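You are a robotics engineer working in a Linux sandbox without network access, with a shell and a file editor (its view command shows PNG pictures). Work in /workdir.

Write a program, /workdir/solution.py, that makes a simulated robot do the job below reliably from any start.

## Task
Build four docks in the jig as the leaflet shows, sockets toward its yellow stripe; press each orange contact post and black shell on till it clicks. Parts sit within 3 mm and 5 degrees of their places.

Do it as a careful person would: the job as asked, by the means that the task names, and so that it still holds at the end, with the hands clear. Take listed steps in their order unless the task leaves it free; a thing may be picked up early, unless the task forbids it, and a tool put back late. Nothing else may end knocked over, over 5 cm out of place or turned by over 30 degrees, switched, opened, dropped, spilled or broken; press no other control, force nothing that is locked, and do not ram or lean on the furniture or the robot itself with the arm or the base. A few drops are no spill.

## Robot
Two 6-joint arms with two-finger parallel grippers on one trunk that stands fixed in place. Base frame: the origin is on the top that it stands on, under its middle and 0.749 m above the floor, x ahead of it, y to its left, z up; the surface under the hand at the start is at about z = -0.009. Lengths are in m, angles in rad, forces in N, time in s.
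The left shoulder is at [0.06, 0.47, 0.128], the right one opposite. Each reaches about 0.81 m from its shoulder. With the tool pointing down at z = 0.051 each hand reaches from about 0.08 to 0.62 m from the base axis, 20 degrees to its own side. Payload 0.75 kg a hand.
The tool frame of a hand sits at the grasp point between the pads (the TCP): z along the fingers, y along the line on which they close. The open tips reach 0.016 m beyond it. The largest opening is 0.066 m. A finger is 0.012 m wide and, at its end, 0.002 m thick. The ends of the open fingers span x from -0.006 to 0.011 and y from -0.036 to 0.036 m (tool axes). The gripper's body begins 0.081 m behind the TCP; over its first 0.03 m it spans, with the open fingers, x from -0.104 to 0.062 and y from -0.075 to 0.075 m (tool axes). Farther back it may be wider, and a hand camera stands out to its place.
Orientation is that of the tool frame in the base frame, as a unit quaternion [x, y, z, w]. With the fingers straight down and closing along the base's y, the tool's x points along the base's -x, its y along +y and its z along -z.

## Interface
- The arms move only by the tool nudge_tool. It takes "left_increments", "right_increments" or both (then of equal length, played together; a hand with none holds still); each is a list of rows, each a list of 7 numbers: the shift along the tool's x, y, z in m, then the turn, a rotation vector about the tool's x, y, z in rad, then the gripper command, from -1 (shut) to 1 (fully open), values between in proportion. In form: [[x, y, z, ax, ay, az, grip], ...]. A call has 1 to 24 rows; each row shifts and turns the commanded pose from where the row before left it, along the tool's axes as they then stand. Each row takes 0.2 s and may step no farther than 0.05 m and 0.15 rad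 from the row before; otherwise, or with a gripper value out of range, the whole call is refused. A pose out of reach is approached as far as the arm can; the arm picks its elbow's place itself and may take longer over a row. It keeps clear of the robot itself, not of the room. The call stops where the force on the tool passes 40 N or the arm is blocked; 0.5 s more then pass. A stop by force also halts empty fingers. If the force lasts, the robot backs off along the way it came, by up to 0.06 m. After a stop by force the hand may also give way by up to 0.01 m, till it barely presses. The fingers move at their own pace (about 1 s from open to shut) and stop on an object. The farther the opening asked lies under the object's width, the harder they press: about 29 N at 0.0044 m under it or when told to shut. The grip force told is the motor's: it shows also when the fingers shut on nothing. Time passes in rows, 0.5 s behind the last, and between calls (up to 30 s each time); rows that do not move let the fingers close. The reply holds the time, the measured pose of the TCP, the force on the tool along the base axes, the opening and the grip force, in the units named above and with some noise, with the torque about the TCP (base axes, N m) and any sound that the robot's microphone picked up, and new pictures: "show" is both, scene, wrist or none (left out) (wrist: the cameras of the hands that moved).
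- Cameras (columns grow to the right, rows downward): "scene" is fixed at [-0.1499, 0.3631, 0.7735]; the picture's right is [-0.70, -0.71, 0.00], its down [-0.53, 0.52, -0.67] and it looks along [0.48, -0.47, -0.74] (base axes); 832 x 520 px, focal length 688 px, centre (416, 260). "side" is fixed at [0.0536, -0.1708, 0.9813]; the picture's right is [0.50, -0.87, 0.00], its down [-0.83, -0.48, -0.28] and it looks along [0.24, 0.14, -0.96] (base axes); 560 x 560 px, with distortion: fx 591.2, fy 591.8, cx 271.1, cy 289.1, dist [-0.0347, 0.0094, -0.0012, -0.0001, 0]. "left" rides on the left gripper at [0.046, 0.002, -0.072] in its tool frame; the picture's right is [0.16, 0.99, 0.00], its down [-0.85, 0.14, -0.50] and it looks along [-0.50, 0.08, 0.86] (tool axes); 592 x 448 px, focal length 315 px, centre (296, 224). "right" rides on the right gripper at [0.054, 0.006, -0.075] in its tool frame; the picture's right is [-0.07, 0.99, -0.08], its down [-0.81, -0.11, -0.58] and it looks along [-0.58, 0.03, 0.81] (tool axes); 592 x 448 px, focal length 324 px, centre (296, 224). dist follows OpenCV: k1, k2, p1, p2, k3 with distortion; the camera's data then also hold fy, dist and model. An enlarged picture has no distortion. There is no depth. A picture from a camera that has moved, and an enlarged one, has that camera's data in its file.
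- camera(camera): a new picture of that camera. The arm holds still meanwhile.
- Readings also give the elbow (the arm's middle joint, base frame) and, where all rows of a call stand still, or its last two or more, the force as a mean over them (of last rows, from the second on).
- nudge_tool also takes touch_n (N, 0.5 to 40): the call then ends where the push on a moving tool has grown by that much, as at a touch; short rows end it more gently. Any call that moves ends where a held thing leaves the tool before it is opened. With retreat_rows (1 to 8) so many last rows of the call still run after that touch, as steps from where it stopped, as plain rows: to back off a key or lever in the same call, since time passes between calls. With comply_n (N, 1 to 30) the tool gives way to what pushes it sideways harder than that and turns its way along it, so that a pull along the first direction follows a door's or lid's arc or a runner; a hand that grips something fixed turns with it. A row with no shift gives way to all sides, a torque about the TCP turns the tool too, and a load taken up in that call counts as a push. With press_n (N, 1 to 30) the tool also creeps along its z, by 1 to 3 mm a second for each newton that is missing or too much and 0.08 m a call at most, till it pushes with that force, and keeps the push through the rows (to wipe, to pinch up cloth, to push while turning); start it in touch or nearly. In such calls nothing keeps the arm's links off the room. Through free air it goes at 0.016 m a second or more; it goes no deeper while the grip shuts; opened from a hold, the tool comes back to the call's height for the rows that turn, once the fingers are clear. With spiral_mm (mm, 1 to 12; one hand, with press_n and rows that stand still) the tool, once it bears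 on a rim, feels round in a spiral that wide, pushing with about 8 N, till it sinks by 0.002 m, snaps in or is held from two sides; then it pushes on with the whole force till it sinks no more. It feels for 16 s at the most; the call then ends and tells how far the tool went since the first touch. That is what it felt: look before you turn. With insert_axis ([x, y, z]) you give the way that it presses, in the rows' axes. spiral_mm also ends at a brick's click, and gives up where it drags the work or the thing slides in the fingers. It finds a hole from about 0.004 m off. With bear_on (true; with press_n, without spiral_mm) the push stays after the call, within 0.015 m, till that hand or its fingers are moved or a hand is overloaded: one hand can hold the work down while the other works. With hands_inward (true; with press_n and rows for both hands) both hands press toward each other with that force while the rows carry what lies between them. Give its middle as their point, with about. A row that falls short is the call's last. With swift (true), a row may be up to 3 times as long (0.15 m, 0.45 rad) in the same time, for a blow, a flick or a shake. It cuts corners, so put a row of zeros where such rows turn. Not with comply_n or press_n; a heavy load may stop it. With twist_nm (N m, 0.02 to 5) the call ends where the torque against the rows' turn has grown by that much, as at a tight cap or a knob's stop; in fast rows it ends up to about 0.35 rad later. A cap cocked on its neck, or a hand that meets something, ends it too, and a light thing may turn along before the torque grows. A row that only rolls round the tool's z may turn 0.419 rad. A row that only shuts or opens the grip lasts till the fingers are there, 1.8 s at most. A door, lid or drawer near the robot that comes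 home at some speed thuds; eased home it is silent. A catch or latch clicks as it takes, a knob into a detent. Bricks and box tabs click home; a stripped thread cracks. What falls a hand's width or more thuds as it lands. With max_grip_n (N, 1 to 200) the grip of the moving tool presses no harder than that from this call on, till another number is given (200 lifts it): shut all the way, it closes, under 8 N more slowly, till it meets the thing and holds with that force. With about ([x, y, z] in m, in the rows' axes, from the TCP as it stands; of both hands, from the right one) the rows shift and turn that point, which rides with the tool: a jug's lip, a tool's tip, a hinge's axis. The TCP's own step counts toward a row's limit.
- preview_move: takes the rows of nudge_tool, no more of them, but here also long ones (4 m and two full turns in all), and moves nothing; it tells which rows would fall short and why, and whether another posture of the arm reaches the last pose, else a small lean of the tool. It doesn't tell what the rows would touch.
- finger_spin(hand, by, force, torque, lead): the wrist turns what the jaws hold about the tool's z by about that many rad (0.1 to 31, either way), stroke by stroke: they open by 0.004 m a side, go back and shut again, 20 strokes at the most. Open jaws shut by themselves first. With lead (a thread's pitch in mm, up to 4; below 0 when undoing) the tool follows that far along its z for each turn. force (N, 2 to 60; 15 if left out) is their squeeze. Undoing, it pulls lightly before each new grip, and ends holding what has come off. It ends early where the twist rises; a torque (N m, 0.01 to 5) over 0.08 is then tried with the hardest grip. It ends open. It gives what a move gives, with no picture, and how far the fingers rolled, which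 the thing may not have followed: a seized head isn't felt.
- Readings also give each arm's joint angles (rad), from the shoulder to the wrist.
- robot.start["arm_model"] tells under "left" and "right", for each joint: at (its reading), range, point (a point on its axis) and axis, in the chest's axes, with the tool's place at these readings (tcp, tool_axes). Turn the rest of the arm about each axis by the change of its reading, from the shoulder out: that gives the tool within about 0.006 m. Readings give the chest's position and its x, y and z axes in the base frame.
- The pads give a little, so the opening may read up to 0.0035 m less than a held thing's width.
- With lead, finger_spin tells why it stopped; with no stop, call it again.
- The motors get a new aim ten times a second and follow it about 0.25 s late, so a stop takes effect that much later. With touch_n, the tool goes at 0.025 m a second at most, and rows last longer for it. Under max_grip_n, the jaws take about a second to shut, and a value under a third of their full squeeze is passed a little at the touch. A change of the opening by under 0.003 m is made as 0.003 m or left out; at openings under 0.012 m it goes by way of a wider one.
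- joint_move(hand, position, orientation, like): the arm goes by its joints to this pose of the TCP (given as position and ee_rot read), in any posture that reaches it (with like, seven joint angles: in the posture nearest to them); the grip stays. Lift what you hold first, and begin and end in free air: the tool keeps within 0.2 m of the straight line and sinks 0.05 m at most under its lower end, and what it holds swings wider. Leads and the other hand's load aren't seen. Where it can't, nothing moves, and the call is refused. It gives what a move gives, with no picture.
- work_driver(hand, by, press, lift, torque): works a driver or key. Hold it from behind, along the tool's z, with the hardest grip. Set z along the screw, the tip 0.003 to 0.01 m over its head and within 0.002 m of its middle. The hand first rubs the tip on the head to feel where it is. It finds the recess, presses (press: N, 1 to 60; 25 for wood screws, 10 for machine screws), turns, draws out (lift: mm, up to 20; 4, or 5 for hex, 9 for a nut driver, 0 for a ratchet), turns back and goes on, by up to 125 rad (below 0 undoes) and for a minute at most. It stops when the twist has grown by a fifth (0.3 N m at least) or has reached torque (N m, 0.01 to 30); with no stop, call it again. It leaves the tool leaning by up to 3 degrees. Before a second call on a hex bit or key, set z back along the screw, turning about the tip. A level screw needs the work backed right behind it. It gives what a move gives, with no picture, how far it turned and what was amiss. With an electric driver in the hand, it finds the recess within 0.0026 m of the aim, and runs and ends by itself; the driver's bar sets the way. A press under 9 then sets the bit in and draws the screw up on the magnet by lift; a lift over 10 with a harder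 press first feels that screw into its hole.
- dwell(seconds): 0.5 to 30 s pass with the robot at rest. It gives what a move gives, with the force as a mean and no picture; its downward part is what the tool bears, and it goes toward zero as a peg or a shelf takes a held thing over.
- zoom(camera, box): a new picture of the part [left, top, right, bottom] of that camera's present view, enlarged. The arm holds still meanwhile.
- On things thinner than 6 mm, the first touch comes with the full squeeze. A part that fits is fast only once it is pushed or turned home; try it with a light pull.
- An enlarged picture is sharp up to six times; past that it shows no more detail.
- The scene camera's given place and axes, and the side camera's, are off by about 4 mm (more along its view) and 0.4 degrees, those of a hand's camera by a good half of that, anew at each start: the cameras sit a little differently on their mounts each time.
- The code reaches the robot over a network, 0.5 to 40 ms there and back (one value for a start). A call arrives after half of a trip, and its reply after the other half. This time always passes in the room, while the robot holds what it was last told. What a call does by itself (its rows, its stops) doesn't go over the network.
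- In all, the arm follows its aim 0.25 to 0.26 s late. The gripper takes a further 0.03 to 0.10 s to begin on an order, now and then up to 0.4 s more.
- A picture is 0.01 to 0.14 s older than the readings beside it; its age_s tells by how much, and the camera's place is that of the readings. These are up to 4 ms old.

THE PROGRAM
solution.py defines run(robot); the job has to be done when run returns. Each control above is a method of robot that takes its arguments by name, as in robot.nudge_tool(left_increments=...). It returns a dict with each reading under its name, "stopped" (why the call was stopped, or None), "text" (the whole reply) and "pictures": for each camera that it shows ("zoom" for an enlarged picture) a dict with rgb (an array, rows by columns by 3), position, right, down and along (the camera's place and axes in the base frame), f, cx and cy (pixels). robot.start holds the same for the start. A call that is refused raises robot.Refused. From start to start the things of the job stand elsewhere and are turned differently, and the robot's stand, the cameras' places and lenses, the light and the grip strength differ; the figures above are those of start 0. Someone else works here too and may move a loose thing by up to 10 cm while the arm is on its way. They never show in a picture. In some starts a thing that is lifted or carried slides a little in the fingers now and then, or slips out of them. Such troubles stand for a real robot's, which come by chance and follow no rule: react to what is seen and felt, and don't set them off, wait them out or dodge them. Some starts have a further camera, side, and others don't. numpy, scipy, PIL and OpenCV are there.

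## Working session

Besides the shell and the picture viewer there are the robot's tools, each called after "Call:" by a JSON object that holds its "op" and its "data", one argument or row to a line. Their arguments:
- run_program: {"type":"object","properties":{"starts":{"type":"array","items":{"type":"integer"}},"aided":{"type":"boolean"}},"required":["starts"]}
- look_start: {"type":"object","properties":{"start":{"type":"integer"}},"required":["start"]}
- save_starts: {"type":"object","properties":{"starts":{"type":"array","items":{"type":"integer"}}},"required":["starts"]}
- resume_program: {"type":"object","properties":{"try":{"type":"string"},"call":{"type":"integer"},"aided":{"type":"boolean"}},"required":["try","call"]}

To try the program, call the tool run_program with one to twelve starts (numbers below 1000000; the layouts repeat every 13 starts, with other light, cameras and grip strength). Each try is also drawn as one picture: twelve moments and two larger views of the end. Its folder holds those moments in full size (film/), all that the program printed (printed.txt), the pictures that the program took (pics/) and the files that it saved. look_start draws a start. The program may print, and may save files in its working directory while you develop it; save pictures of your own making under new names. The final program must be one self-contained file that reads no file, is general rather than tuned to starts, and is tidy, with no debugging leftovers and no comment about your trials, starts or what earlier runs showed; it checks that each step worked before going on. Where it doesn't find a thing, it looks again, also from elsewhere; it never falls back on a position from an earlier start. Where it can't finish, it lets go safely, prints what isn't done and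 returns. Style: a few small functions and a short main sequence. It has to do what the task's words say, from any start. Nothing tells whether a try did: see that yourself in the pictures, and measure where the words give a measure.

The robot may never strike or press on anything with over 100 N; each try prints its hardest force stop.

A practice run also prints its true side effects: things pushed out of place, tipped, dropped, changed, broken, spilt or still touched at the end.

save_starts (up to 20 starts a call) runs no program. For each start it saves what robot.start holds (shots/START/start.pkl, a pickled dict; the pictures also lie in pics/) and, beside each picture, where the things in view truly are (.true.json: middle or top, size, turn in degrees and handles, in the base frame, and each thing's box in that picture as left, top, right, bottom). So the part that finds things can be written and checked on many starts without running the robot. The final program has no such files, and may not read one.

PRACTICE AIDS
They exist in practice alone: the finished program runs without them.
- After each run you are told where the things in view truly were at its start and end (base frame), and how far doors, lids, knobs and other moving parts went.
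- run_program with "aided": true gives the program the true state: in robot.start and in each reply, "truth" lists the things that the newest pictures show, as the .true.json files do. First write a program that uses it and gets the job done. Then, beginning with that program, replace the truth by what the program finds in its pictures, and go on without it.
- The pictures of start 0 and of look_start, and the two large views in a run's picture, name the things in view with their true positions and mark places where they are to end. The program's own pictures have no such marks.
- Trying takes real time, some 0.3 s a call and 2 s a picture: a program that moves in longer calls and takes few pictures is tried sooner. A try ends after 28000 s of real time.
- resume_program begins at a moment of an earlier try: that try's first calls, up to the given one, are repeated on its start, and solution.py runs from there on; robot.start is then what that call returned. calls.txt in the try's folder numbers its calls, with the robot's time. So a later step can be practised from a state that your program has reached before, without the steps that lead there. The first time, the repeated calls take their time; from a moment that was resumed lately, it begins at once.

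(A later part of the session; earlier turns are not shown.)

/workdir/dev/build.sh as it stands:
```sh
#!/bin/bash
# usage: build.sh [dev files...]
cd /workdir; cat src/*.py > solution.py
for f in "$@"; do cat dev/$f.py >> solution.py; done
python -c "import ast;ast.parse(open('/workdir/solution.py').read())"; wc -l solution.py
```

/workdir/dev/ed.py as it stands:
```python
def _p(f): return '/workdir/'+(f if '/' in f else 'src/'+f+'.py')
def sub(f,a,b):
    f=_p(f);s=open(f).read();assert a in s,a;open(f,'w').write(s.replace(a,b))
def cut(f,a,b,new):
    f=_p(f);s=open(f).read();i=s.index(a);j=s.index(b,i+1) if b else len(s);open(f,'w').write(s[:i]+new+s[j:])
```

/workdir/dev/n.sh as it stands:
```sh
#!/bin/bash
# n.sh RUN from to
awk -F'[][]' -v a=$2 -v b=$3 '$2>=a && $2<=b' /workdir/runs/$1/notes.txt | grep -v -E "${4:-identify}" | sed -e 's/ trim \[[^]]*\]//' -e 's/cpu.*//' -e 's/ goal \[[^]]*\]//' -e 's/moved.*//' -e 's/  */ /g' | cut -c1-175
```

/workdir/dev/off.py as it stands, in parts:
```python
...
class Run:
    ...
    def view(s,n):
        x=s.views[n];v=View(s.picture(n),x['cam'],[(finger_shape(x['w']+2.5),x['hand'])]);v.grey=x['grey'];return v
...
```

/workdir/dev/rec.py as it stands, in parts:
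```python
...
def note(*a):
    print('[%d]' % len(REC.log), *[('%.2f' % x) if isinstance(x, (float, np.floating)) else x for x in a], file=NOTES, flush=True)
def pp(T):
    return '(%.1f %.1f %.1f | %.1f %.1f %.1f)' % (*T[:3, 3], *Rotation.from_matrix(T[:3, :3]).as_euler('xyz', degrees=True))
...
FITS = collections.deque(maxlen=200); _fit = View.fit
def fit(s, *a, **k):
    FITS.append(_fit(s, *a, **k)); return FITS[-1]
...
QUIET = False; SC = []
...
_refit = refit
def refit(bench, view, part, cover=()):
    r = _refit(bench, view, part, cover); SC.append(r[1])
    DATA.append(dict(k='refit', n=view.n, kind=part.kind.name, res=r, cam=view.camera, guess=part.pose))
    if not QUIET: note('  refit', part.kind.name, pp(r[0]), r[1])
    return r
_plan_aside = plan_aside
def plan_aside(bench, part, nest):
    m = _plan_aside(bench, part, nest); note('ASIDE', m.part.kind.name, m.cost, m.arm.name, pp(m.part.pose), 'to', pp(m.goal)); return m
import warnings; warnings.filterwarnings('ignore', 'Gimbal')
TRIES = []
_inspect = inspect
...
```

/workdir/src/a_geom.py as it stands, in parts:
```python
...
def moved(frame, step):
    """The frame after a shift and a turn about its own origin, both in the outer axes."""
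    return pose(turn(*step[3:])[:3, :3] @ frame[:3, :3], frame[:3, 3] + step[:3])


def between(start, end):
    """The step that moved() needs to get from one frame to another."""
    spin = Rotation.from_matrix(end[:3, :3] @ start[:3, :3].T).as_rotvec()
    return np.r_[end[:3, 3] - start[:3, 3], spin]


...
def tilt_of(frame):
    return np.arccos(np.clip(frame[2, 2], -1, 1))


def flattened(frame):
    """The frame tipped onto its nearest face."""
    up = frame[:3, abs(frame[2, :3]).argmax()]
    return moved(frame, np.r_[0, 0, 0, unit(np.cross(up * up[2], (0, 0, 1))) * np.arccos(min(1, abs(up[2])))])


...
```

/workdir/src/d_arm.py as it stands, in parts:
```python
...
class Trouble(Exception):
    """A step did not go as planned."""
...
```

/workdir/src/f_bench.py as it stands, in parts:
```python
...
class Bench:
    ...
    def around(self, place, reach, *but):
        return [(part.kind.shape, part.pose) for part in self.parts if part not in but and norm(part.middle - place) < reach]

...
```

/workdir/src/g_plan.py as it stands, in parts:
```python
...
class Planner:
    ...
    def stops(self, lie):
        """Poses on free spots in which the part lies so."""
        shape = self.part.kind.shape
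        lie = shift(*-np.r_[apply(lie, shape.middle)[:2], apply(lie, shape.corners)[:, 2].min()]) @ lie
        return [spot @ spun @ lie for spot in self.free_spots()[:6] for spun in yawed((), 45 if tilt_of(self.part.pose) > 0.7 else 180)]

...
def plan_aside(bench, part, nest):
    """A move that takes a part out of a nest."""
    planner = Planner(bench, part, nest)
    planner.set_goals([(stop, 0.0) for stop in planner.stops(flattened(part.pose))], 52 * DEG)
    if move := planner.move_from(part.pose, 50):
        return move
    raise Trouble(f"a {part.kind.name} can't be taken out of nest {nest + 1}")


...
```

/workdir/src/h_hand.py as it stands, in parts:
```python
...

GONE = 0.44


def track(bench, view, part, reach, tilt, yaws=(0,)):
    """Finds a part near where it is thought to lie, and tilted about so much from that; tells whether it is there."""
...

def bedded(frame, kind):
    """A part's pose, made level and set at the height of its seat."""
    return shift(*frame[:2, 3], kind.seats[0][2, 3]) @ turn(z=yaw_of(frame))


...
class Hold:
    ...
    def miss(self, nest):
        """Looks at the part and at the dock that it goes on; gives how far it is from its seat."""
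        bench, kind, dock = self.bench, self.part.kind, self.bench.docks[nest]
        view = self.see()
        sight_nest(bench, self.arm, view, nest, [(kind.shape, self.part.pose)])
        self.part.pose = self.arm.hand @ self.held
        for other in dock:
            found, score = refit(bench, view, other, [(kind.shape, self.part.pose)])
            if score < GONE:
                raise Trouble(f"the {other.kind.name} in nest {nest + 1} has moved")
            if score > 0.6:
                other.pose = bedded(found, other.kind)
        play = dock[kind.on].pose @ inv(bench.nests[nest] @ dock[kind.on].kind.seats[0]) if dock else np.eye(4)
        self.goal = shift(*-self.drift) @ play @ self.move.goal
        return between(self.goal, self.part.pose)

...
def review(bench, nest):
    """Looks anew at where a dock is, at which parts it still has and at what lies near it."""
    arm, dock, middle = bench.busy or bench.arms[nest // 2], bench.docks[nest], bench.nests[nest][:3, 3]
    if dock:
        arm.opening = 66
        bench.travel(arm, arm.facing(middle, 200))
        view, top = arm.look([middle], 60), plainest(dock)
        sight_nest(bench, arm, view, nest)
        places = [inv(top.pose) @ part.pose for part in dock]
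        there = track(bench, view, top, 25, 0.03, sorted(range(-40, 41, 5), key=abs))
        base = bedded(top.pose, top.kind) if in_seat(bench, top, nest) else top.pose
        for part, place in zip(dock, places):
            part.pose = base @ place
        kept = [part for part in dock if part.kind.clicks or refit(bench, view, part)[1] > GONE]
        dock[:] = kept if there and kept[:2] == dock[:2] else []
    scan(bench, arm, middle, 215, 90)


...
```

Call:
{"op": "resume_program", "data": {
  "try": "022_start9",
  "call": 1121
}}

```text
start 9: the program ran to its end; ended at 3352 s after 352 calls; force stops 0; side effects: none; picture: runs/024_start9/film.png
truly, at the start (base frame, m): base plate middle [0.219, 0.169, 0.007], turned 31.0 degrees; circuit board middle [0.351, 0.068, 0.009], turned -90.0 degrees; ring weight middle [0.294, 0.103, 0.001], turned 60.0 degrees; base plate middle [0.22, 0.258, 0.007], turned -97.0 degrees; circuit board middle [0.344, 0.004, 0.009], turned -56.0 degrees; ring weight middle [0.283, 0.074, 0.005], turned -90.0 degrees; base plate middle [0.311, 0.161, 0.007], turned 119.0 degrees; circuit board middle [0.35, -0.069, 0.009], turned -90.0 degrees; ring weight middle [0.283, 0.031, 0.005], turned -90.0 degrees; base plate middle [0.319, 0.265, 0.007], turned -83.0 degrees; circuit board middle [0.362, -0.142, 0.009], turned 59.0 degrees; ring weight middle [0.286, -0.028, 0.001], turned 46.0 degrees; contact post middle [0.295, -0.117, 0.002], turned -82.0 degrees; dock shell middle [0.214, -0.247, 0.018], turned 86.0 degrees; contact post middle [0.298, -0.091, 0.002], turned 158.0 degrees; dock shell middle [0.212, -0.324, 0.018], turned -8.0 degrees
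truly, at the end (base frame, m): base plate middle [0.194, -0.14, 0.02], turned -90.0 degrees; circuit board middle [0.196, 0.001, 0.021], turned -90.0 degrees; base plate middle [0.196, 0.072, 0.02], turned -90.0 degrees; base plate middle [0.196, 0.001, 0.02], turned -91.0 degrees; base plate middle [0.196, -0.069, 0.02], turned -91.0 degrees; ring weight middle [0.206, 0.001, 0.021], turned 111.0 degrees; contact post middle [0.186, 0.001, 0.036], turned -91.0 degrees; dock shell middle [0.196, 0.072, 0.034], turned -90.0 degrees; dock shell middle [0.196, -0.069, 0.034], turned -91.0 degrees; contact post middle [0.185, -0.14, 0.036], turned -91.0 degrees; dock shell middle [0.194, -0.14, 0.034], turned -91.0 degrees; dock shell middle [0.196, 0.001, 0.034], turned -91.0 degrees; grey t-shirt middle [0.402, 0.452, 0.035], its own corners (two of the hem, then the upper outer ends) [[0.409, 0.359, -0.006], [0.384, 0.462, -0.007], [0.526, 0.371, 0.004], [0.342, 0.384, -0.007]], the middle of its top edge [0.434, 0.561, -0.004], 12% lying open; polishing cloth middle [0.412, -0.543, 0.014], its own corners [[0.411, -0.519, -0.006], [0.316, -0.55, -0.008], [0.434, -0.51, 0.042], [0.527, -0.556, -0.008]], 19% lying open; assembly leaflet middle [0.536, -0.106, 0.124], turned -87.0 degrees
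Setback: the board in nest 2 has moved.
Dock 1 is done.
Dock 2 is done.
Dock 3 is done.
Dock 4 is done.
calls 352 real 798 in robot 730 cpu 70 MB [211, 148]
```

```bash
cd /workdir/dev; ./n.sh 024_start9 0 2000 'push|jig|grip [0-9]|identify' | cut -c1-150 | head -90
```

```text
[0] restored left [ 0.4 0.07 -0.58 0.02 0. -0.11]
[0] restored right [-0.27 0.32 0.03 0.27 0.09 0.07]
[0] CHECKPOINT post nest 1 [4, 4, 4, 4, 4]
[0] PLAN post 1 1.26 right (189.9 0.7 -13.7 | -0.1 0.2 0.1) grip (0.0 0.0 14.1 | 0.0 0.0 90.0) to (-35.2 -8.4 7.9 | 0.0 0.0 0.0) spare 14 
[5] PLAN post 1 1.25 right (190.7 0.3 -13.8 | -0.0 0.0 0.0) grip (0.0 0.0 14.1 | 0.0 0.0 90.0) to (-35.2 -8.4 7.9 | 0.0 0.0 0.0) spare 14 
[9] track post (190.3 0.7 -14.3 | -0.1 0.1 0.1) 0.96 
[11] track post (190.5 0.5 -14.5 | -0.1 0.2 0.0) 0.97 
[16] held post (191.9 1.2 -1.2 | 0.2 0.5 0.0) 0.87 
[27] held post (190.5 0.5 -2.6 | -0.0 0.1 -0.1) 0.90 
[32] PRINT Setback: the board in nest 2 has 
[38] track board (-29.9 3.2 6.1 | 2.5 -0.9 -14.5) 0.92 
[38] refit plate (-29.2 4.1 0.8 | 2.4 -1.0 -15.9) 0.78
[38] refit board (-29.9 3.2 6.2 | 2.6 -0.9 -14.5) 0.92
[38] refit ring (-27.8 13.6 8.0 | 0.5 -2.6 44.9) 0.38
[115] CHECKPOINT ring nest 1 [4, 4, 4, 4, 4]
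[115] ASIDE ring 21.70 right (-20.7 9.6 16.5 | 64.1 -32.5 133.6) to (-209.7 111.1 -4.7 | 90.0 -0.0 81.0)
[121] track ring (-20.1 11.0 16.1 | 64.5 -31.0 133.0) 1.00 
[124] track ring (-19.8 11.1 16.1 | 64.4 -31.3 133.2) 0.99 
[131] held ring (-19.0 12.0 26.7 | 63.7 -31.2 133.7) 0.76 
[136] held ring (-211.0 112.7 13.3 | 90.5 -0.5 81.1) 0.85 
[143] CHECKPOINT ring nest 1 [4, 4, 4, 4, 4]
[143] PLAN dock 1 4.84 left (-30.4 3.9 0.8 | 2.5 -0.9 -14.2) grip (0.0 -0.0 4.0 | 0.0 0.0 90.0) to (-35.2 0.0 0.0 | 0.0 0.0 0.0) spare 9 
[157] track dock (-30.3 4.1 0.5 | 3.7 -1.3 -14.5) 0.69 
[159] track dock (-30.4 4.3 0.3 | 4.2 -0.2 -14.7) 0.72 
[164] held dock (-30.4 4.3 10.9 | 4.2 -0.2 -14.1) 0.69 
[168] miss [0.31 1.15 13.53|-0.2 -0.4 0.1] sc 0.69 0.77 slid 0.0 F(0 -2 2)
[170] miss [0.07 -1.25 3.93|0.2 -0.0 -0.2] sc 0.72 0.78 slid 0.1 F(0 -0 1)
[175] miss [-0.07 -0.17 4.31|0.3 -0.1 -0.2] sc 0.69 0.79 slid 0.0 F(-2 5 -1)
[177] miss [1.00 -0.36 0.49|0.6 -0.5 -0.2] sc 0.69 0.84 slid 0.1 F(1 -1 12)
[180] CHECKPOINT ring nest 1 [4, 4, 4, 4, 4]
[180] PLAN ring 1 14.91 left (-212.6 112.2 -1.0 | 90.8 0.1 80.8) grip (0.0 0.0 5.6 | -0.0 40.0 90.0) to (-256.1 20.1 -13.7 | 0.0 0.0 -45.0) spare 14 
[185] PLAN ring 1 14.94 left (-213.7 106.7 -4.7 | 90.0 -0.0 75.7) grip (0.0 0.0 5.6 | -0.0 40.0 90.0) to (-256.1 20.1 -13.7 | 0.0 0.0 -45.0) spare 14 
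[191] track ring (-213.1 107.8 -5.8 | 90.1 0.0 76.0) 0.97 
[193] track ring (-213.0 107.9 -6.0 | 90.1 0.0 75.9) 0.95 
[199] held ring (-212.9 107.1 3.7 | 90.1 0.5 75.6) 0.82 
[205] held ring (-255.8 21.3 -1.5 | -0.1 -0.0 -45.3) 0.81 
[210] CHECKPOINT ring nest 1 [4, 4, 4, 4, 4]
[210] PLAN ring 1 3.55 left (-255.3 20.9 -13.5 | -0.4 0.1 -45.2) grip (0.0 0.0 3.0 | 0.0 0.0 150.0) to (-35.2 10.6 6.7 | 0.0 0.0 -60.0) spare 14 
[216] PLAN ring 1 3.51 left (-254.4 19.9 -13.7 | 0.0 0.0 -0.7) grip (0.0 0.0 3.0 | 0.0 0.0 90.0) to (-35.2 10.6 6.7 | 0.0 0.0 0.0) spare 14 
[219] track ring (-255.1 20.3 -14.7 | 0.2 -0.0 0.7) 0.99 
[222] track ring (-255.0 20.3 -14.7 | 0.3 -0.0 0.6) 0.99 
[227] held ring (-254.1 20.3 -3.0 | 0.8 -0.4 0.6) 0.85 
[233] miss [-1.06 -0.28 26.58|0.1 -0.2 -0.1] sc 0.85 0.79 0.72 0.89 slid 0.0 F(0 -0 2)
[235] miss [0.51 -0.45 18.75|-0.1 -0.4 0.1] sc 0.85 0.80 0.72 0.89 slid 0.0 F(0 -2 2)
[238] miss [-0.46 0.03 14.71|-0.2 0.1 -0.1] sc 0.85 0.83 0.74 0.88 slid 0.0 F(-2 5 1)
[240] miss [0.12 0.05 -0.74|0.4 0.1 -0.1] sc 0.82 0.88 0.76 0.92 slid 0.1 F(0 0 3)
[244] track ring (-34.5 11.3 6.5 | 0.3 -0.1 0.2) 0.95 
[244] inspect [0.63 0.73 -0.19|0.3 -0.1 0.2]
[244] CHECKPOINT post nest 1 [4, 4, 4, 4, 4]
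[244] PLAN post 1 1.25 right (189.5 1.4 -13.8 | -0.0 0.0 0.3) grip (0.0 0.0 14.1 | 0.0 0.0 90.0) to (-35.2 -8.4 7.9 | 0.0 0.0 0.0) spare 14 
[254] PLAN post 1 1.25 right (189.6 1.4 -13.8 | -0.0 -0.0 0.3) grip (0.0 0.0 14.1 | 0.0 0.0 90.0) to (-35.2 -8.4 7.9 | 0.0 0.0 0.0) spare 14 
[258] track post (189.8 1.6 -14.3 | -0.1 0.1 0.2) 0.95 
[260] track post (189.8 1.6 -14.7 | -0.1 0.1 0.3) 0.98 
[265] held post (190.4 1.7 -1.8 | 0.1 0.6 -0.4) 0.91 
[271] miss [-0.06 0.05 21.91|-0.2 0.2 0.5] sc 0.90 0.83 0.74 0.87 0.50 slid 0.1 F(2 3 2)
[273] miss [-0.21 -0.27 14.27|0.1 0.3 -0.2] sc 0.89 0.80 0.78 0.84 0.58 slid 0.1 F(1 2 2)
[278] miss [0.07 0.30 10.47|0.2 -0.1 -0.4] sc 0.92 0.82 0.77 0.84 0.61 slid 0.0 F(-0 -0 2)
[280] miss [-0.23 0.00 1.59|0.2 0.2 -0.6] sc 0.86 0.78 0.77 0.80 0.63 slid 0.1 F(-0 -0 7)
[284] CHECKPOINT shell nest 1 [4, 4, 4, 4, 4]
[284] PLAN shell 1 5.34 right (286.1 152.2 -13.8 | -0.0 -0.0 -105.6) grip (0.0 0.0 15.1 | 0.0 0.0 -90.0) to (-35.2 0.0 2.5 | 0.0 0.0 0.0) spare 14 
[289] PLAN shell 1 5.35 right (286.1 152.6 -13.8 | -0.0 -0.0 -105.6) grip (0.0 0.0 15.1 | 0.0 0.0 -90.0) to (-35.2 0.0 2.5 | 0.0 0.0 0.0) spare 14 
[293] track shell (286.9 153.4 -14.5 | 0.1 -0.3 -105.6) 0.96 
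[296] track shell (286.9 153.3 -14.3 | 0.1 -0.3 -105.6) 0.98 
[302] held shell (286.7 155.5 -4.7 | 0.5 0.1 -105.3) 0.84 
[307] miss [49.22 -0.87 56.79|0.0 0.0 -0.0] sc 0.82 0.77 0.67 0.73 0.92 0.92 slid 0.1 F(3 6 -1)
[310] miss [-0.57 -0.80 49.66|-0.0 0.3 0.2] sc 0.79 0.75 0.57 0.51 0.50 0.50 slid 0.1 F(0 1 1)
[312] miss [0.62 1.19 31.28|-0.6 -0.1 -0.2] sc 0.89 0.77 0.53 0.50 0.50 0.50 slid 2.7 F(1 1 3)
[316] miss [0.16 -0.54 26.81|-1.0 -0.2 -0.1] sc 0.92 0.77 0.53 0.50 0.50 0.50 slid 0.2 F(-0 -2 -1)
[318] miss [0.45 0.23 10.60|-0.1 -0.0 0.2] sc 0.91 0.77 0.53 0.50 0.50 0.50 slid 0.1 F(-0 1 3)
[321] miss [0.31 0.09 8.71|-0.2 -0.2 0.2] sc 0.92 0.80 0.53 0.50 0.50 0.50 slid 0.1 F(-0 -0 -0)
[323] miss [-1.34 -0.25 1.35|0.0 0.2 0.1] sc 0.90 0.81 0.50 0.50 0.50 0.57 slid 0.1 F(2 1 15)
[333] track shell (-105.1 -0.5 3.1 | -0.1 -0.0 -0.1) 0.97 
[333] refit plate (-105.1 -0.5 0.0 | 0.0 0.0 -0.1) 0.50
[333] refit board (-106.2 -0.1 5.3 | 0.0 0.0 -0.1) 0.50
[333] refit ring (-105.2 10.8 6.7 | 0.0 0.0 -2.9) 0.50
[338] track shell (-34.7 -0.5 2.4 | -0.9 -0.0 -0.1) 0.98 
[338] refit plate (-34.7 -0.5 0.0 | 0.0 0.0 -0.1) 0.50
[338] refit board (-34.7 -1.0 5.3 | 0.0 0.0 -0.1) 0.50
[338] refit ring (-34.3 10.6 6.7 | 0.0 0.0 0.2) 0.50
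[342] track shell (35.6 0.2 2.3 | -0.8 -0.0 -0.1) 0.98 
[342] refit plate (35.6 0.2 0.0 | 0.0 0.0 -0.1) 0.50
[342] refit board (35.9 1.0 5.3 | 0.0 0.0 -0.4) 0.50
[342] refit ring (36.3 11.4 6.7 | 0.0 0.0 63.9) 0.50
[346] track shell (106.0 -0.5 2.7 | -1.1 -0.0 -0.1) 0.96 
[346] refit plate (106.0 -0.5 0.0 | 0.0 0.0 -0.1) 0.50
[346] refit board (105.2 -0.7 5.3 | 0.0 0.0 -0.2) 0.50
[346] refit ring (105.8 10.2 6.7 | 0.0 0.0 2.2) 0.50
[352] PRINT Dock 1 is done.
[352] PRINT Dock 2 is done.
[352] PRINT Dock 3 is done.
```

```bash
cd /workdir/dev; cat > e.py <<'E'
from ed import *
cut('h_hand','def refit(','def bedded','''def refit(bench, view, part, cover=()):
    """Brings the pose of a dock's part up to date, as far as a picture shows it; False if it shows that the part is gone."""
    cover = [*cover, *bench.around(part.middle, 110, part)]
    found, score = view.fit(part.kind.shape, part.pose, 1.5, (1, 1, 0.1, 0.002, 0.002, 0.02), cover)
    if score > 0.6:
        part.pose = moved(part.pose, between(part.pose, found) * (1, 1, 0, 0, 0, 1))
    return score > 0.44


''')
sub('h_hand','''GONE = 0.44


''','')
cut('h_hand','''            found, score = refit(''','''        play =''','''            if not refit(bench, view, other, [(kind.shape, self.part.pose)]):
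                raise Trouble(f"the {other.kind.name} in nest {nest + 1} has moved")
''')
sub('h_hand','''        kept = [part for part in dock if part.kind.clicks or refit(bench, view, part)[1] > GONE]''','''        kept = [part for part in dock if part.kind.clicks or refit(bench, view, part)]''')
sub('g_plan','''[(stop, 0.0) for stop in planner.stops(flattened(part.pose))]''','''[(stop, 4 * tilt_of(lie)) for lie in (np.eye(4), flattened(part.pose)) for stop in planner.stops(lie)]''')
cut('dev/rec.py','''    r = _refit(bench''','_plan_aside = ','''    ok = _refit(bench, view, part, cover); r = FITS[-1]; SC.append(r[1])
    DATA.append(dict(k='refit', n=view.n, kind=part.kind.name, res=r, cam=view.camera, guess=part.pose))
    if not ok or (not QUIET and r[1] != 0.5): note('  refit', part.kind.name, pp(r[0]), r[1])
    return ok
''')
E
python e.py && ./build.sh rec
```

```text
1666 solution.py
```

Call:
{"op": "run_program", "data": {
  "starts": [32,34,35,38,27,29,31,36]
}}

```text
start 32: the program ran to its end; ended at 2696 s after 1189 calls; force stops 0; side effects: none; picture: runs/025_start32/film.png
truly, at the start (base frame, m): base plate middle [0.188, 0.191, 0.013], turned -148.0 degrees; circuit board middle [0.316, 0.045, 0.015], turned -97.0 degrees; ring weight middle [0.268, 0.092, 0.007], turned -16.0 degrees; base plate middle [0.209, 0.252, 0.013], turned -109.0 degrees; circuit board middle [0.308, -0.021, 0.015], turned -97.0 degrees; ring weight middle [0.239, 0.039, 0.007], turned -140.0 degrees; base plate middle [0.268, 0.154, 0.013], turned -6.0 degrees; circuit board middle [0.301, -0.087, 0.015], turned -97.0 degrees; ring weight middle [0.246, -0.19, 0.007], turned -175.0 degrees; base plate middle [0.335, 0.225, 0.013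], turned 40.0 degrees; circuit board middle [0.293, -0.153, 0.015], turned -97.0 degrees; ring weight middle [0.231, -0.013, 0.007], turned 176.0 degrees; contact post middle [0.258, -0.067, 0.008], turned 141.0 degrees; dock shell middle [0.133, -0.259, 0.023], turned -93.0 degrees; contact post middle [0.197, -0.204, 0.008], turned 132.0 degrees; dock shell middle [0.178, -0.336, 0.023], turned -15.0 degrees
truly, at the end (base frame, m): base plate middle [0.167, 0.066, 0.026], turned -97.0 degrees; circuit board middle [0.161, -0.003, 0.026], turned -95.0 degrees; ring weight middle [0.177, 0.065, 0.027], turned 16.0 degrees; base plate middle [0.151, -0.071, 0.026], turned -97.0 degrees; circuit board middle [0.168, 0.066, 0.026], turned -97.0 degrees; ring weight middle [0.17, -0.004, 0.027], turned 152.0 degrees; base plate middle [0.144, -0.139, 0.026], turned -97.0 degrees; circuit board middle [0.153, -0.071, 0.026], turned -97.0 degrees; ring weight middle [0.154, -0.141, 0.027], turned 151.0 degrees; base plate middle [0.159, -0.003, 0.026], turned -97.0 degrees; circuit board middle [0.145, -0.14, 0.026], turned -96.0 degrees; ring weight middle [0.162, -0.072, 0.027], turned -160.0 degrees; contact post middle [0.159, 0.067, 0.041], turned 83.0 degrees; dock shell middle [0.144, -0.139, 0.039], turned -96.0 degrees; contact post middle [0.144, -0.07, 0.041], turned 84.0 degrees; dock shell middle [0.167, 0.066, 0.039], turned -97.0 degrees
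Setback: a post is not where it was.
Dock 1 is done.
Dock 2 is done.
Dock 3 is done.
Dock 4 is done.
calls 1189 real 2613 in robot 2233 cpu 337 MB [291, 291]

start 34: the program ran to its end; ended at 2327 s after 1084 calls; force stops 0; side effects: none; picture: runs/025_start34/film.png
truly, at the start (base frame, m): base plate middle [0.295, 0.168, 0.015], turned 142.0 degrees; circuit board middle [0.426, 0.04, 0.017], turned -97.0 degrees; ring weight middle [0.364, 0.098, 0.013], turned -97.0 degrees; base plate middle [0.333, 0.24, 0.015], turned 175.0 degrees; circuit board middle [0.418, -0.03, 0.017], turned -97.0 degrees; ring weight middle [0.369, 0.04, 0.009], turned 151.0 degrees; base plate middle [0.383, 0.15, 0.015], turned -70.0 degrees; circuit board middle [0.41, -0.099, 0.017], turned -97.0 degrees; ring weight middle [0.344, 0.024, 0.009], turned -62.0 degrees; base plate middle [0.432, 0.23, 0.015], turned -48.0 degrees; circuit board middle [0.402, -0.168, 0.017], turned -97.0 degrees; ring weight middle [0.349, -0.035, 0.013], turned -97.0 degrees; contact post middle [0.359, -0.074, 0.01], turned -141.0 degrees; dock shell middle [0.245, -0.263, 0.026], turned 151.0 degrees; contact post middle [0.327, -0.132, 0.021], turned 71.0 degrees; dock shell middle [0.223, -0.354, 0.026], turned 78.0 degrees
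truly, at the end (base frame, m): base plate middle [0.246, -0.153, 0.028], turned -97.0 degrees; circuit board middle [0.271, 0.061, 0.029], turned -96.0 degrees; ring weight middle [0.281, 0.06, 0.029], turned -153.0 degrees; base plate middle [0.254, -0.082, 0.028], turned -97.0 degrees; circuit board middle [0.263, -0.011, 0.029], turned -96.0 degrees; ring weight middle [0.273, -0.012, 0.029], turned -151.0 degrees; base plate middle [0.271, 0.06, 0.028], turned -97.0 degrees; circuit board middle [0.255, -0.083, 0.029], turned -97.0 degrees; ring weight middle [0.265, -0.083, 0.029], turned 28.0 degrees; base plate middle [0.262, -0.011, 0.028], turned -97.0 degrees; circuit board middle [0.246, -0.153, 0.029], turned -96.0 degrees; ring weight middle [0.256, -0.154, 0.029], turned -73.0 degrees; contact post middle [0.254, -0.01, 0.044], turned 84.0 degrees; dock shell middle [0.271, 0.06, 0.043], turned -97.0 degrees; contact post middle [0.262, 0.062, 0.044], turned 83.0 degrees; dock shell middle [0.246, -0.153, 0.043], turned -97.0 degrees
Setback: a ring has slipped.
Dock 1 is done.
Dock 2 is done.
Dock 3 is done.
Dock 4 is done.
calls 1084 real 2255 in robot 1963 cpu 247 MB [256, 219]

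start 35: the program ran to its end; ended at 2329 s after 1100 calls; force stops 0; side effects: none; picture: runs/025_start35/film.png
truly, at the start (base frame, m): base plate middle [0.219, 0.169, 0.007], turned 31.0 degrees; circuit board middle [0.351, 0.068, 0.009], turned -90.0 degrees; ring weight middle [0.294, 0.103, 0.001], turned 60.0 degrees; base plate middle [0.22, 0.258, 0.007], turned -97.0 degrees; circuit board middle [0.344, 0.004, 0.009], turned -56.0 degrees; ring weight middle [0.283, 0.074, 0.005], turned -90.0 degrees; base plate middle [0.311, 0.161, 0.007], turned 119.0 degrees; circuit board middle [0.35, -0.069, 0.009], turned -90.0 degrees; ring weight middle [0.283, 0.031, 0.005], turned -90.0 degrees; base plate middle [0.319, 0.265, 0.007], turned -83.0 degrees; circuit board middle [0.362, -0.142, 0.009], turned 59.0 degrees; ring weight middle [0.286, -0.028, 0.001], turned 46.0 degrees; contact post middle [0.295, -0.117, 0.002], turned -82.0 degrees; dock shell middle [0.214, -0.247, 0.018], turned 86.0 degrees; contact post middle [0.298, -0.091, 0.002], turned 158.0 degrees; dock shell middle [0.212, -0.324, 0.018], turned -8.0 degrees
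truly, at the end (base frame, m): base plate middle [0.195, -0.139, 0.02], turned -90.0 degrees; circuit board middle [0.197, 0.001, 0.021], turned -90.0 degrees; ring weight middle [0.207, -0.069, 0.021], turned 110.0 degrees; base plate middle [0.196, 0.072, 0.02], turned -90.0 degrees; circuit board middle [0.197, 0.072, 0.021], turned -91.0 degrees; ring weight middle [0.207, 0.072, 0.021], turned -113.0 degrees; base plate middle [0.196, 0.001, 0.02], turned -90.0 degrees; circuit board middle [0.197, -0.069, 0.021], turned -90.0 degrees; ring weight middle [0.205, -0.139, 0.021], turned -89.0 degrees; base plate middle [0.196, -0.069, 0.02], turned -90.0 degrees; circuit board middle [0.196, -0.139, 0.021], turned -90.0 degrees; ring weight middle [0.207, 0.002, 0.021], turned 133.0 degrees; contact post middle [0.188, 0.001, 0.036], turned 90.0 degrees; dock shell middle [0.195, -0.139, 0.034], turned -90.0 degrees; contact post middle [0.188, -0.069, 0.036], turned -90.0 degrees; dock shell middle [0.196, -0.069, 0.034], turned -90.0 degrees
Setback: a pose is out of the left arm's reach.
Dock 1 is done.
Dock 2 is done.
Dock 3 is done.
Dock 4 is done.
calls 1100 real 2201 in robot 1954 cpu 201 MB [263, 225]

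start 38: the program ran to its end; ended at 2346 s after 1062 calls; force stops 0; side effects: none; picture: runs/025_start38/film.png
truly, at the start (base frame, m): base plate middle [0.186, 0.202, 0.015], turned 104.0 degrees; circuit board middle [0.366, 0.128, 0.018], turned -77.0 degrees; ring weight middle [0.286, 0.163, 0.013], turned -77.0 degrees; base plate middle [0.185, 0.285, 0.015], turned -119.0 degrees; circuit board middle [0.381, 0.059, 0.018], turned -77.0 degrees; ring weight middle [0.302, 0.134, 0.009], turned 129.0 degrees; base plate middle [0.316, 0.229, 0.015], turned -100.0 degrees; circuit board middle [0.397, -0.011, 0.018], turned -77.0 degrees; ring weight middle [0.315, 0.087, 0.009], turned -109.0 degrees; base plate middle [0.32, 0.332, 0.015], turned 33.0 degrees; circuit board middle [0.412, -0.08, 0.018], turned -77.0 degrees; ring weight middle [0.316, 0.03, 0.013], turned -77.0 degrees; contact post middle [0.312, -0.03, 0.01], turned -165.0 degrees; dock shell middle [0.281, -0.224, 0.027], turned -61.0 degrees; contact post middle [0.389, -0.147, 0.01], turned -29.0 degrees; dock shell middle [0.285, -0.31, 0.027], turned 96.0 degrees
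truly, at the end (base frame, m): base plate middle [0.241, -0.047, 0.029], turned -77.0 degrees; circuit board middle [0.208, 0.095, 0.03], turned -76.0 degrees; ring weight middle [0.235, 0.027, 0.03], turned -71.0 degrees; base plate middle [0.256, -0.118, 0.029], turned -77.0 degrees; circuit board middle [0.225, 0.024, 0.03], turned -76.0 degrees; ring weight middle [0.218, 0.098, 0.03], turned 74.0 degrees; base plate middle [0.208, 0.095, 0.029], turned -77.0 degrees; circuit board middle [0.242, -0.048, 0.03], turned -77.0 degrees; ring weight middle [0.252, -0.045, 0.03], turned -165.0 degrees; base plate middle [0.224, 0.024, 0.029], turned -77.0 degrees; circuit board middle [0.258, -0.118, 0.03], turned -78.0 degrees; ring weight middle [0.267, -0.115, 0.03], turned -54.0 degrees; contact post middle [0.216, 0.022, 0.045], turned -75.0 degrees; dock shell middle [0.256, -0.118, 0.044], turned -77.0 degrees; contact post middle [0.232, -0.05, 0.045], turned 102.0 degrees; dock shell middle [0.208, 0.095, 0.044], turned -78.0 degrees
Setback: the right arm stopped: out of reach.
Dock 1 is done.
Dock 2 is done.
Dock 3 is done.
Dock 4 is done.
calls 1062 real 2156 in robot 1910 cpu 204 MB [239, 202]

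start 27: the program ran to its end; ended at 2444 s after 1129 calls; force stops 1, the hardest at 40 N; side effects: none; picture: runs/025_start27/film.png
truly, at the start (base frame, m): base plate middle [0.248, 0.194, 0.013], turned -99.0 degrees; circuit board middle [0.399, 0.103, 0.015], turned -87.0 degrees; ring weight middle [0.33, 0.149, 0.011], turned -87.0 degrees; base plate middle [0.253, 0.291, 0.013], turned 132.0 degrees; circuit board middle [0.403, 0.035, 0.015], turned -87.0 degrees; ring weight middle [0.332, 0.105, 0.011], turned -87.0 degrees; base plate middle [0.366, 0.195, 0.013], turned -152.0 degrees; circuit board middle [0.401, -0.031, 0.015], turned -122.0 degrees; ring weight middle [0.348, 0.049, 0.007], turned -50.0 degrees; base plate middle [0.395, 0.271, 0.013], turned 147.0 degrees; circuit board middle [0.41, -0.101, 0.015], turned -87.0 degrees; ring weight middle [0.337, 0.019, 0.011], turned -87.0 degrees; contact post middle [0.324, -0.011, 0.008], turned -97.0 degrees; dock shell middle [0.266, -0.223, 0.024], turned 81.0 degrees; contact post middle [0.354, -0.059, 0.02], turned 86.0 degrees; dock shell middle [0.276, -0.308, 0.024], turned -113.0 degrees
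truly, at the end (base frame, m): base plate middle [0.246, 0.097, 0.026], turned -87.0 degrees; circuit board middle [0.246, 0.097, 0.027], turned -88.0 degrees; ring weight middle [0.256, 0.098, 0.027], turned -90.0 degrees; base plate middle [0.254, -0.042, 0.026], turned -87.0 degrees; circuit board middle [0.25, 0.027, 0.027], turned -87.0 degrees; ring weight middle [0.26, 0.029, 0.027], turned -87.0 degrees; base plate middle [0.257, -0.112, 0.026], turned -87.0 degrees; circuit board middle [0.255, -0.042, 0.027], turned -87.0 degrees; ring weight middle [0.264, -0.042, 0.027], turned 4.0 degrees; base plate middle [0.25, 0.027, 0.026], turned -87.0 degrees; circuit board middle [0.258, -0.111, 0.027], turned -87.0 degrees; ring weight middle [0.268, -0.111, 0.027], turned -58.0 degrees; contact post middle [0.246, -0.043, 0.041], turned 93.0 degrees; dock shell middle [0.257, -0.112, 0.04], turned -87.0 degrees; contact post middle [0.237, 0.096, 0.041], turned 92.0 degrees; dock shell middle [0.25, 0.027, 0.04], turned -87.0 degrees
Setback: the right arm stopped: stopped in row 1 (right hand): the force on the tool passed its limit at 40 N (the readings are from after the stop); the commanded pose is now the measured one.
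Setback: a pose is out of the right arm's reach.
Dock 1 is done.
Dock 2 is done.
Dock 3 is done.
Dock 4 is done.
calls 1129 real 2175 in robot 1899 cpu 234 MB [277, 239]

start 29: the program ran to its end; ended at 2814 s after 1328 calls; force stops 0; side effects: none; picture: runs/025_start29/film.png
truly, at the start (base frame, m): base plate middle [0.3, 0.172, 0.009], turned -120.0 degrees; circuit board middle [0.414, 0.047, 0.012], turned -101.0 degrees; ring weight middle [0.342, 0.102, 0.004], turned -10.0 degrees; base plate middle [0.348, 0.355, 0.004], turned 6.0 degrees; circuit board middle [0.401, -0.021, 0.012], turned -101.0 degrees; ring weight middle [0.348, 0.065, 0.008], turned -101.0 degrees; base plate middle [0.38, 0.178, 0.009], turned -137.0 degrees; circuit board middle [0.389, -0.089, 0.012], turned -101.0 degrees; ring weight middle [0.34, 0.022, 0.008], turned -101.0 degrees; base plate middle [0.443, 0.231, 0.009], turned 75.0 degrees; circuit board middle [0.376, -0.157, 0.012], turned -101.0 degrees; ring weight middle [0.347, -0.008, 0.004], turned 37.0 degrees; contact post middle [0.307, -0.057, 0.016], turned -113.0 degrees; dock shell middle [0.218, -0.231, 0.021], turned 3.0 degrees; contact post middle [0.325, -0.17, 0.004], turned -128.0 degrees; dock shell middle [0.197, -0.32, 0.021], turned -61.0 degrees
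truly, at the end (base frame, m): base plate middle [0.262, 0.079, 0.023], turned -101.0 degrees; ring weight middle [0.273, 0.076, 0.024], turned -34.0 degrees; base plate middle [0.223, -0.13, 0.023], turned -101.0 degrees; circuit board middle [0.249, 0.008, 0.024], turned -100.0 degrees; ring weight middle [0.259, 0.007, 0.024], turned -96.0 degrees; base plate middle [0.237, -0.061, 0.023], turned -101.0 degrees; circuit board middle [0.238, -0.062, 0.024], turned -100.0 degrees; ring weight middle [0.247, -0.064, 0.024], turned -79.0 degrees; base plate middle [0.249, 0.008, 0.023], turned -101.0 degrees; circuit board middle [0.224, -0.13, 0.024], turned -101.0 degrees; ring weight middle [0.234, -0.132, 0.024], turned 125.0 degrees; contact post middle [0.254, 0.08, 0.038], turned -101.0 degrees; dock shell middle [0.262, 0.079, 0.037], turned -101.0 degrees; contact post middle [0.215, -0.129, 0.038], turned -101.0 degrees; dock shell middle [0.249, 0.008, 0.037], turned -101.0 degrees; contact post middle [0.228, -0.06, 0.038], turned 80.0 degrees
Setback: a plate is not where it was.
Dock 1 is done.
Dock 2 is done.
Dock 3 is done.
Dock 4 is done.
calls 1328 real 2790 in robot 2420 cpu 323 MB [276, 276]

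start 31: the program ran to its end; ended at 2357 s after 1140 calls; force stops 0; side effects: none; picture: runs/025_start31/film.png
truly, at the start (base frame, m): base plate middle [0.269, 0.197, 0.012], turned -88.0 degrees; circuit board middle [0.416, 0.105, 0.015], turned -83.0 degrees; ring weight middle [0.355, 0.141, 0.006], turned 121.0 degrees; base plate middle [0.253, 0.277, 0.012], turned -113.0 degrees; circuit board middle [0.426, 0.034, 0.015], turned -83.0 degrees; ring weight middle [0.332, 0.12, 0.006], turned 108.0 degrees; base plate middle [0.38, 0.203, 0.012], turned -134.0 degrees; circuit board middle [0.435, -0.037, 0.015], turned -83.0 degrees; ring weight middle [0.352, 0.056, 0.01], turned -83.0 degrees; base plate middle [0.331, 0.3, 0.012], turned -57.0 degrees; circuit board middle [0.444, -0.109, 0.015], turned -83.0 degrees; ring weight middle [0.357, 0.011, 0.01], turned -83.0 degrees; contact post middle [0.383, -0.021, 0.007], turned 8.0 degrees; dock shell middle [0.304, -0.255, 0.024], turned 85.0 degrees; contact post middle [0.405, -0.155, 0.007], turned -154.0 degrees; dock shell middle [0.369, -0.319, 0.024], turned -119.0 degrees
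truly, at the end (base frame, m): base plate middle [0.256, 0.086, 0.026], turned -83.0 degrees; circuit board middle [0.256, 0.086, 0.027], turned -83.0 degrees; ring weight middle [0.275, 0.014, 0.027], turned 163.0 degrees; base plate middle [0.284, -0.133, 0.026], turned -83.0 degrees; circuit board middle [0.266, 0.014, 0.027], turned -83.0 degrees; ring weight middle [0.285, -0.058, 0.027], turned -152.0 degrees; base plate middle [0.275, -0.06, 0.026], turned -83.0 degrees; circuit board middle [0.275, -0.059, 0.027], turned -83.0 degrees; ring weight middle [0.266, 0.087, 0.027], turned -81.0 degrees; base plate middle [0.265, 0.013, 0.026], turned -83.0 degrees; circuit board middle [0.284, -0.132, 0.027], turned -83.0 degrees; ring weight middle [0.294, -0.131, 0.027], turned -62.0 degrees; contact post middle [0.256, 0.012, 0.042], turned 98.0 degrees; dock shell middle [0.256, 0.086, 0.041], turned -83.0 degrees; contact post middle [0.265, -0.061, 0.042], turned 98.0 degrees; dock shell middle [0.265, 0.013, 0.041], turned -83.0 degrees
Dock 1 is done.
Dock 2 is done.
Dock 3 is done.
Dock 4 is done.
calls 1140 real 2225 in robot 1959 cpu 225 MB [242, 209]

start 36: the program ran to its end; ended at 2701 s after 1225 calls; force stops 0; side effects: none; picture: runs/025_start36/film.png
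truly, at the start (base frame, m): base plate middle [0.226, 0.179, 0.01], turned -29.0 degrees; circuit board middle [0.374, 0.11, 0.012], turned 119.0 degrees; ring weight middle [0.335, 0.148, 0.005], turned 173.0 degrees; base plate middle [0.253, 0.27, 0.01], turned -72.0 degrees; circuit board middle [0.393, 0.042, 0.012], turned -72.0 degrees; ring weight middle [0.305, 0.116, 0.005], turned -95.0 degrees; base plate middle [0.306, 0.207, 0.01], turned 127.0 degrees; circuit board middle [0.403, -0.025, 0.012], turned -81.0 degrees; ring weight middle [0.323, 0.061, 0.008], turned -81.0 degrees; base plate middle [0.36, 0.313, 0.012], turned 120.0 degrees; circuit board middle [0.413, -0.091, 0.012], turned -81.0 degrees; ring weight middle [0.34, 0.034, 0.005], turned 109.0 degrees; contact post middle [0.342, -0.207, 0.005], turned -128.0 degrees; dock shell middle [0.275, -0.209, 0.021], turned -31.0 degrees; contact post middle [0.327, -0.002, 0.005], turned -137.0 degrees; dock shell middle [0.29, -0.299, 0.021], turned 103.0 degrees
truly, at the end (base frame, m): base plate middle [0.232, 0.087, 0.023], turned -81.0 degrees; circuit board middle [0.233, 0.086, 0.024], turned -81.0 degrees; ring weight middle [0.242, 0.088, 0.024], turned 167.0 degrees; base plate middle [0.264, -0.118, 0.023], turned -81.0 degrees; circuit board middle [0.255, -0.049, 0.024], turned -82.0 degrees; ring weight middle [0.252, 0.02, 0.024], turned -64.0 degrees; base plate middle [0.253, -0.049, 0.023], turned -82.0 degrees; circuit board middle [0.244, 0.019, 0.024], turned -81.0 degrees; ring weight middle [0.264, -0.047, 0.024], turned -81.0 degrees; base plate middle [0.243, 0.019, 0.023], turned -81.0 degrees; circuit board middle [0.265, -0.118, 0.024], turned -82.0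 degrees; ring weight middle [0.275, -0.116, 0.024], turned 77.0 degrees; contact post middle [0.256, -0.119, 0.038], turned -82.0 degrees; dock shell middle [0.243, 0.019, 0.037], turned -82.0 degrees; contact post middle [0.234, 0.018, 0.038], turned -81.0 degrees; dock shell middle [0.232, 0.087, 0.037], turned -82.0 degrees
Setback: a pose is out of the right arm's reach.
Dock 1 is done.
Dock 2 is done.
Dock 3 is done.
Dock 4 is done.
calls 1225 real 2643 in robot 2296 cpu 302 MB [275, 237]
```

```bash
cd /workdir && wc -l src/*.py && cat dev/build.sh && grep -H PRINT runs/025_start*/notes.txt | cut -c1-220
```

```text
   85 src/a_geom.py
  152 src/b_shapes.py
  157 src/c_view.py
  254 src/d_arm.py
   89 src/e_calib.py
  246 src/f_bench.py
  152 src/g_plan.py
  372 src/h_hand.py
 1507 total
#!/bin/bash
# usage: build.sh [dev files...]
cd /workdir; cat src/*.py > solution.py
for f in "$@"; do cat dev/$f.py >> solution.py; done
python -c "import ast;ast.parse(open('/workdir/solution.py').read())"; wc -l solution.py
runs/025_start27/notes.txt:[450] PRINT Setback: the right arm stopped: stopped in row 1 (right hand): the force on the tool passed its limit at 40 N (the readings are from after the stop); the commanded pose is now the m
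runs/025_start27/notes.txt:[1110] PRINT Setback: a pose is out of the right arm's reach.
runs/025_start27/notes.txt:[1129] PRINT Dock 1 is done.
runs/025_start27/notes.txt:[1129] PRINT Dock 2 is done.
runs/025_start27/notes.txt:[1129] PRINT Dock 3 is done.
runs/025_start27/notes.txt:[1129] PRINT Dock 4 is done.
runs/025_start27/notes.txt:[1129] PRINT calls 1129 real 2175 in robot 1899 cpu 234 MB [277, 239]
runs/025_start29/notes.txt:[390] PRINT Setback: a plate is not where it was.
runs/025_start29/notes.txt:[1328] PRINT Dock 1 is done.
runs/025_start29/notes.txt:[1328] PRINT Dock 2 is done.
runs/025_start29/notes.txt:[1328] PRINT Dock 3 is done.
runs/025_start29/notes.txt:[1328] PRINT Dock 4 is done.
runs/025_start29/notes.txt:[1328] PRINT calls 1328 real 2790 in robot 2420 cpu 323 MB [276, 276]
runs/025_start31/notes.txt:[1140] PRINT Dock 1 is done.
runs/025_start31/notes.txt:[1140] PRINT Dock 2 is done.
runs/025_start31/notes.txt:[1140] PRINT Dock 3 is done.
runs/025_start31/notes.txt:[1140] PRINT Dock 4 is done.
runs/025_start31/notes.txt:[1140] PRINT calls 1140 real 2225 in robot 1959 cpu 225 MB [242, 209]
runs/025_start32/notes.txt:[514] PRINT Setback: a post is not where it was.
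runs/025_start32/notes.txt:[1189] PRINT Dock 1 is done.
runs/025_start32/notes.txt:[1189] PRINT Dock 2 is done.
runs/025_start32/notes.txt:[1189] PRINT Dock 3 is done.
runs/025_start32/notes.txt:[1189] PRINT Dock 4 is done.
runs/025_start32/notes.txt:[1189] PRINT calls 1189 real 2613 in robot 2233 cpu 337 MB [291, 291]
runs/025_start34/notes.txt:[229] PRINT Setback: a ring has slipped.
runs/025_start34/notes.txt:[1084] PRINT Dock 1 is done.
runs/025_start34/notes.txt:[1084] PRINT Dock 2 is done.
runs/025_start34/notes.txt:[1084] PRINT Dock 3 is done.
runs/025_start34/notes.txt:[1084] PRINT Dock 4 is done.
runs/025_start34/notes.txt:[1084] PRINT calls 1084 real 2255 in robot 1963 cpu 247 MB [256, 219]
runs/025_start35/notes.txt:[678] PRINT Setback: a pose is out of the left arm's reach.
runs/025_start35/notes.txt:[1100] PRINT Dock 1 is done.
runs/025_start35/notes.txt:[1100] PRINT Dock 2 is done.
runs/025_start35/notes.txt:[1100] PRINT Dock 3 is done.
runs/025_start35/notes.txt:[1100] PRINT Dock 4 is done.
runs/025_start35/notes.txt:[1100] PRINT calls 1100 real 2201 in robot 1954 cpu 201 MB [263, 225]
runs/025_start36/notes.txt:[1206] PRINT Setback: a pose is out of the right arm's reach.
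runs/025_start36/notes.txt:[1225] PRINT Dock 1 is done.
runs/025_start36/notes.txt:[1225] PRINT Dock 2 is done.
runs/025_start36/notes.txt:[1225] PRINT Dock 3 is done.
runs/025_start36/notes.txt:[1225] PRINT Dock 4 is done.
runs/025_start36/notes.txt:[1225] PRINT calls 1225 real 2643 in robot 2296 cpu 302 MB [275, 237]
runs/025_start38/notes.txt:[1043] PRINT Setback: the right arm stopped: out of reach.
runs/025_start38/notes.txt:[1062] PRINT Dock 1 is done.
runs/025_start38/notes.txt:[1062] PRINT Dock 2 is done.
runs/025_start38/notes.txt:[1062] PRINT Dock 3 is done.
runs/025_start38/notes.txt:[1062] PRINT Dock 4 is done.
runs/025_start38/notes.txt:[1062] PRINT calls 1062 real 2156 in robot 1910 cpu 204 MB [239, 202]
```

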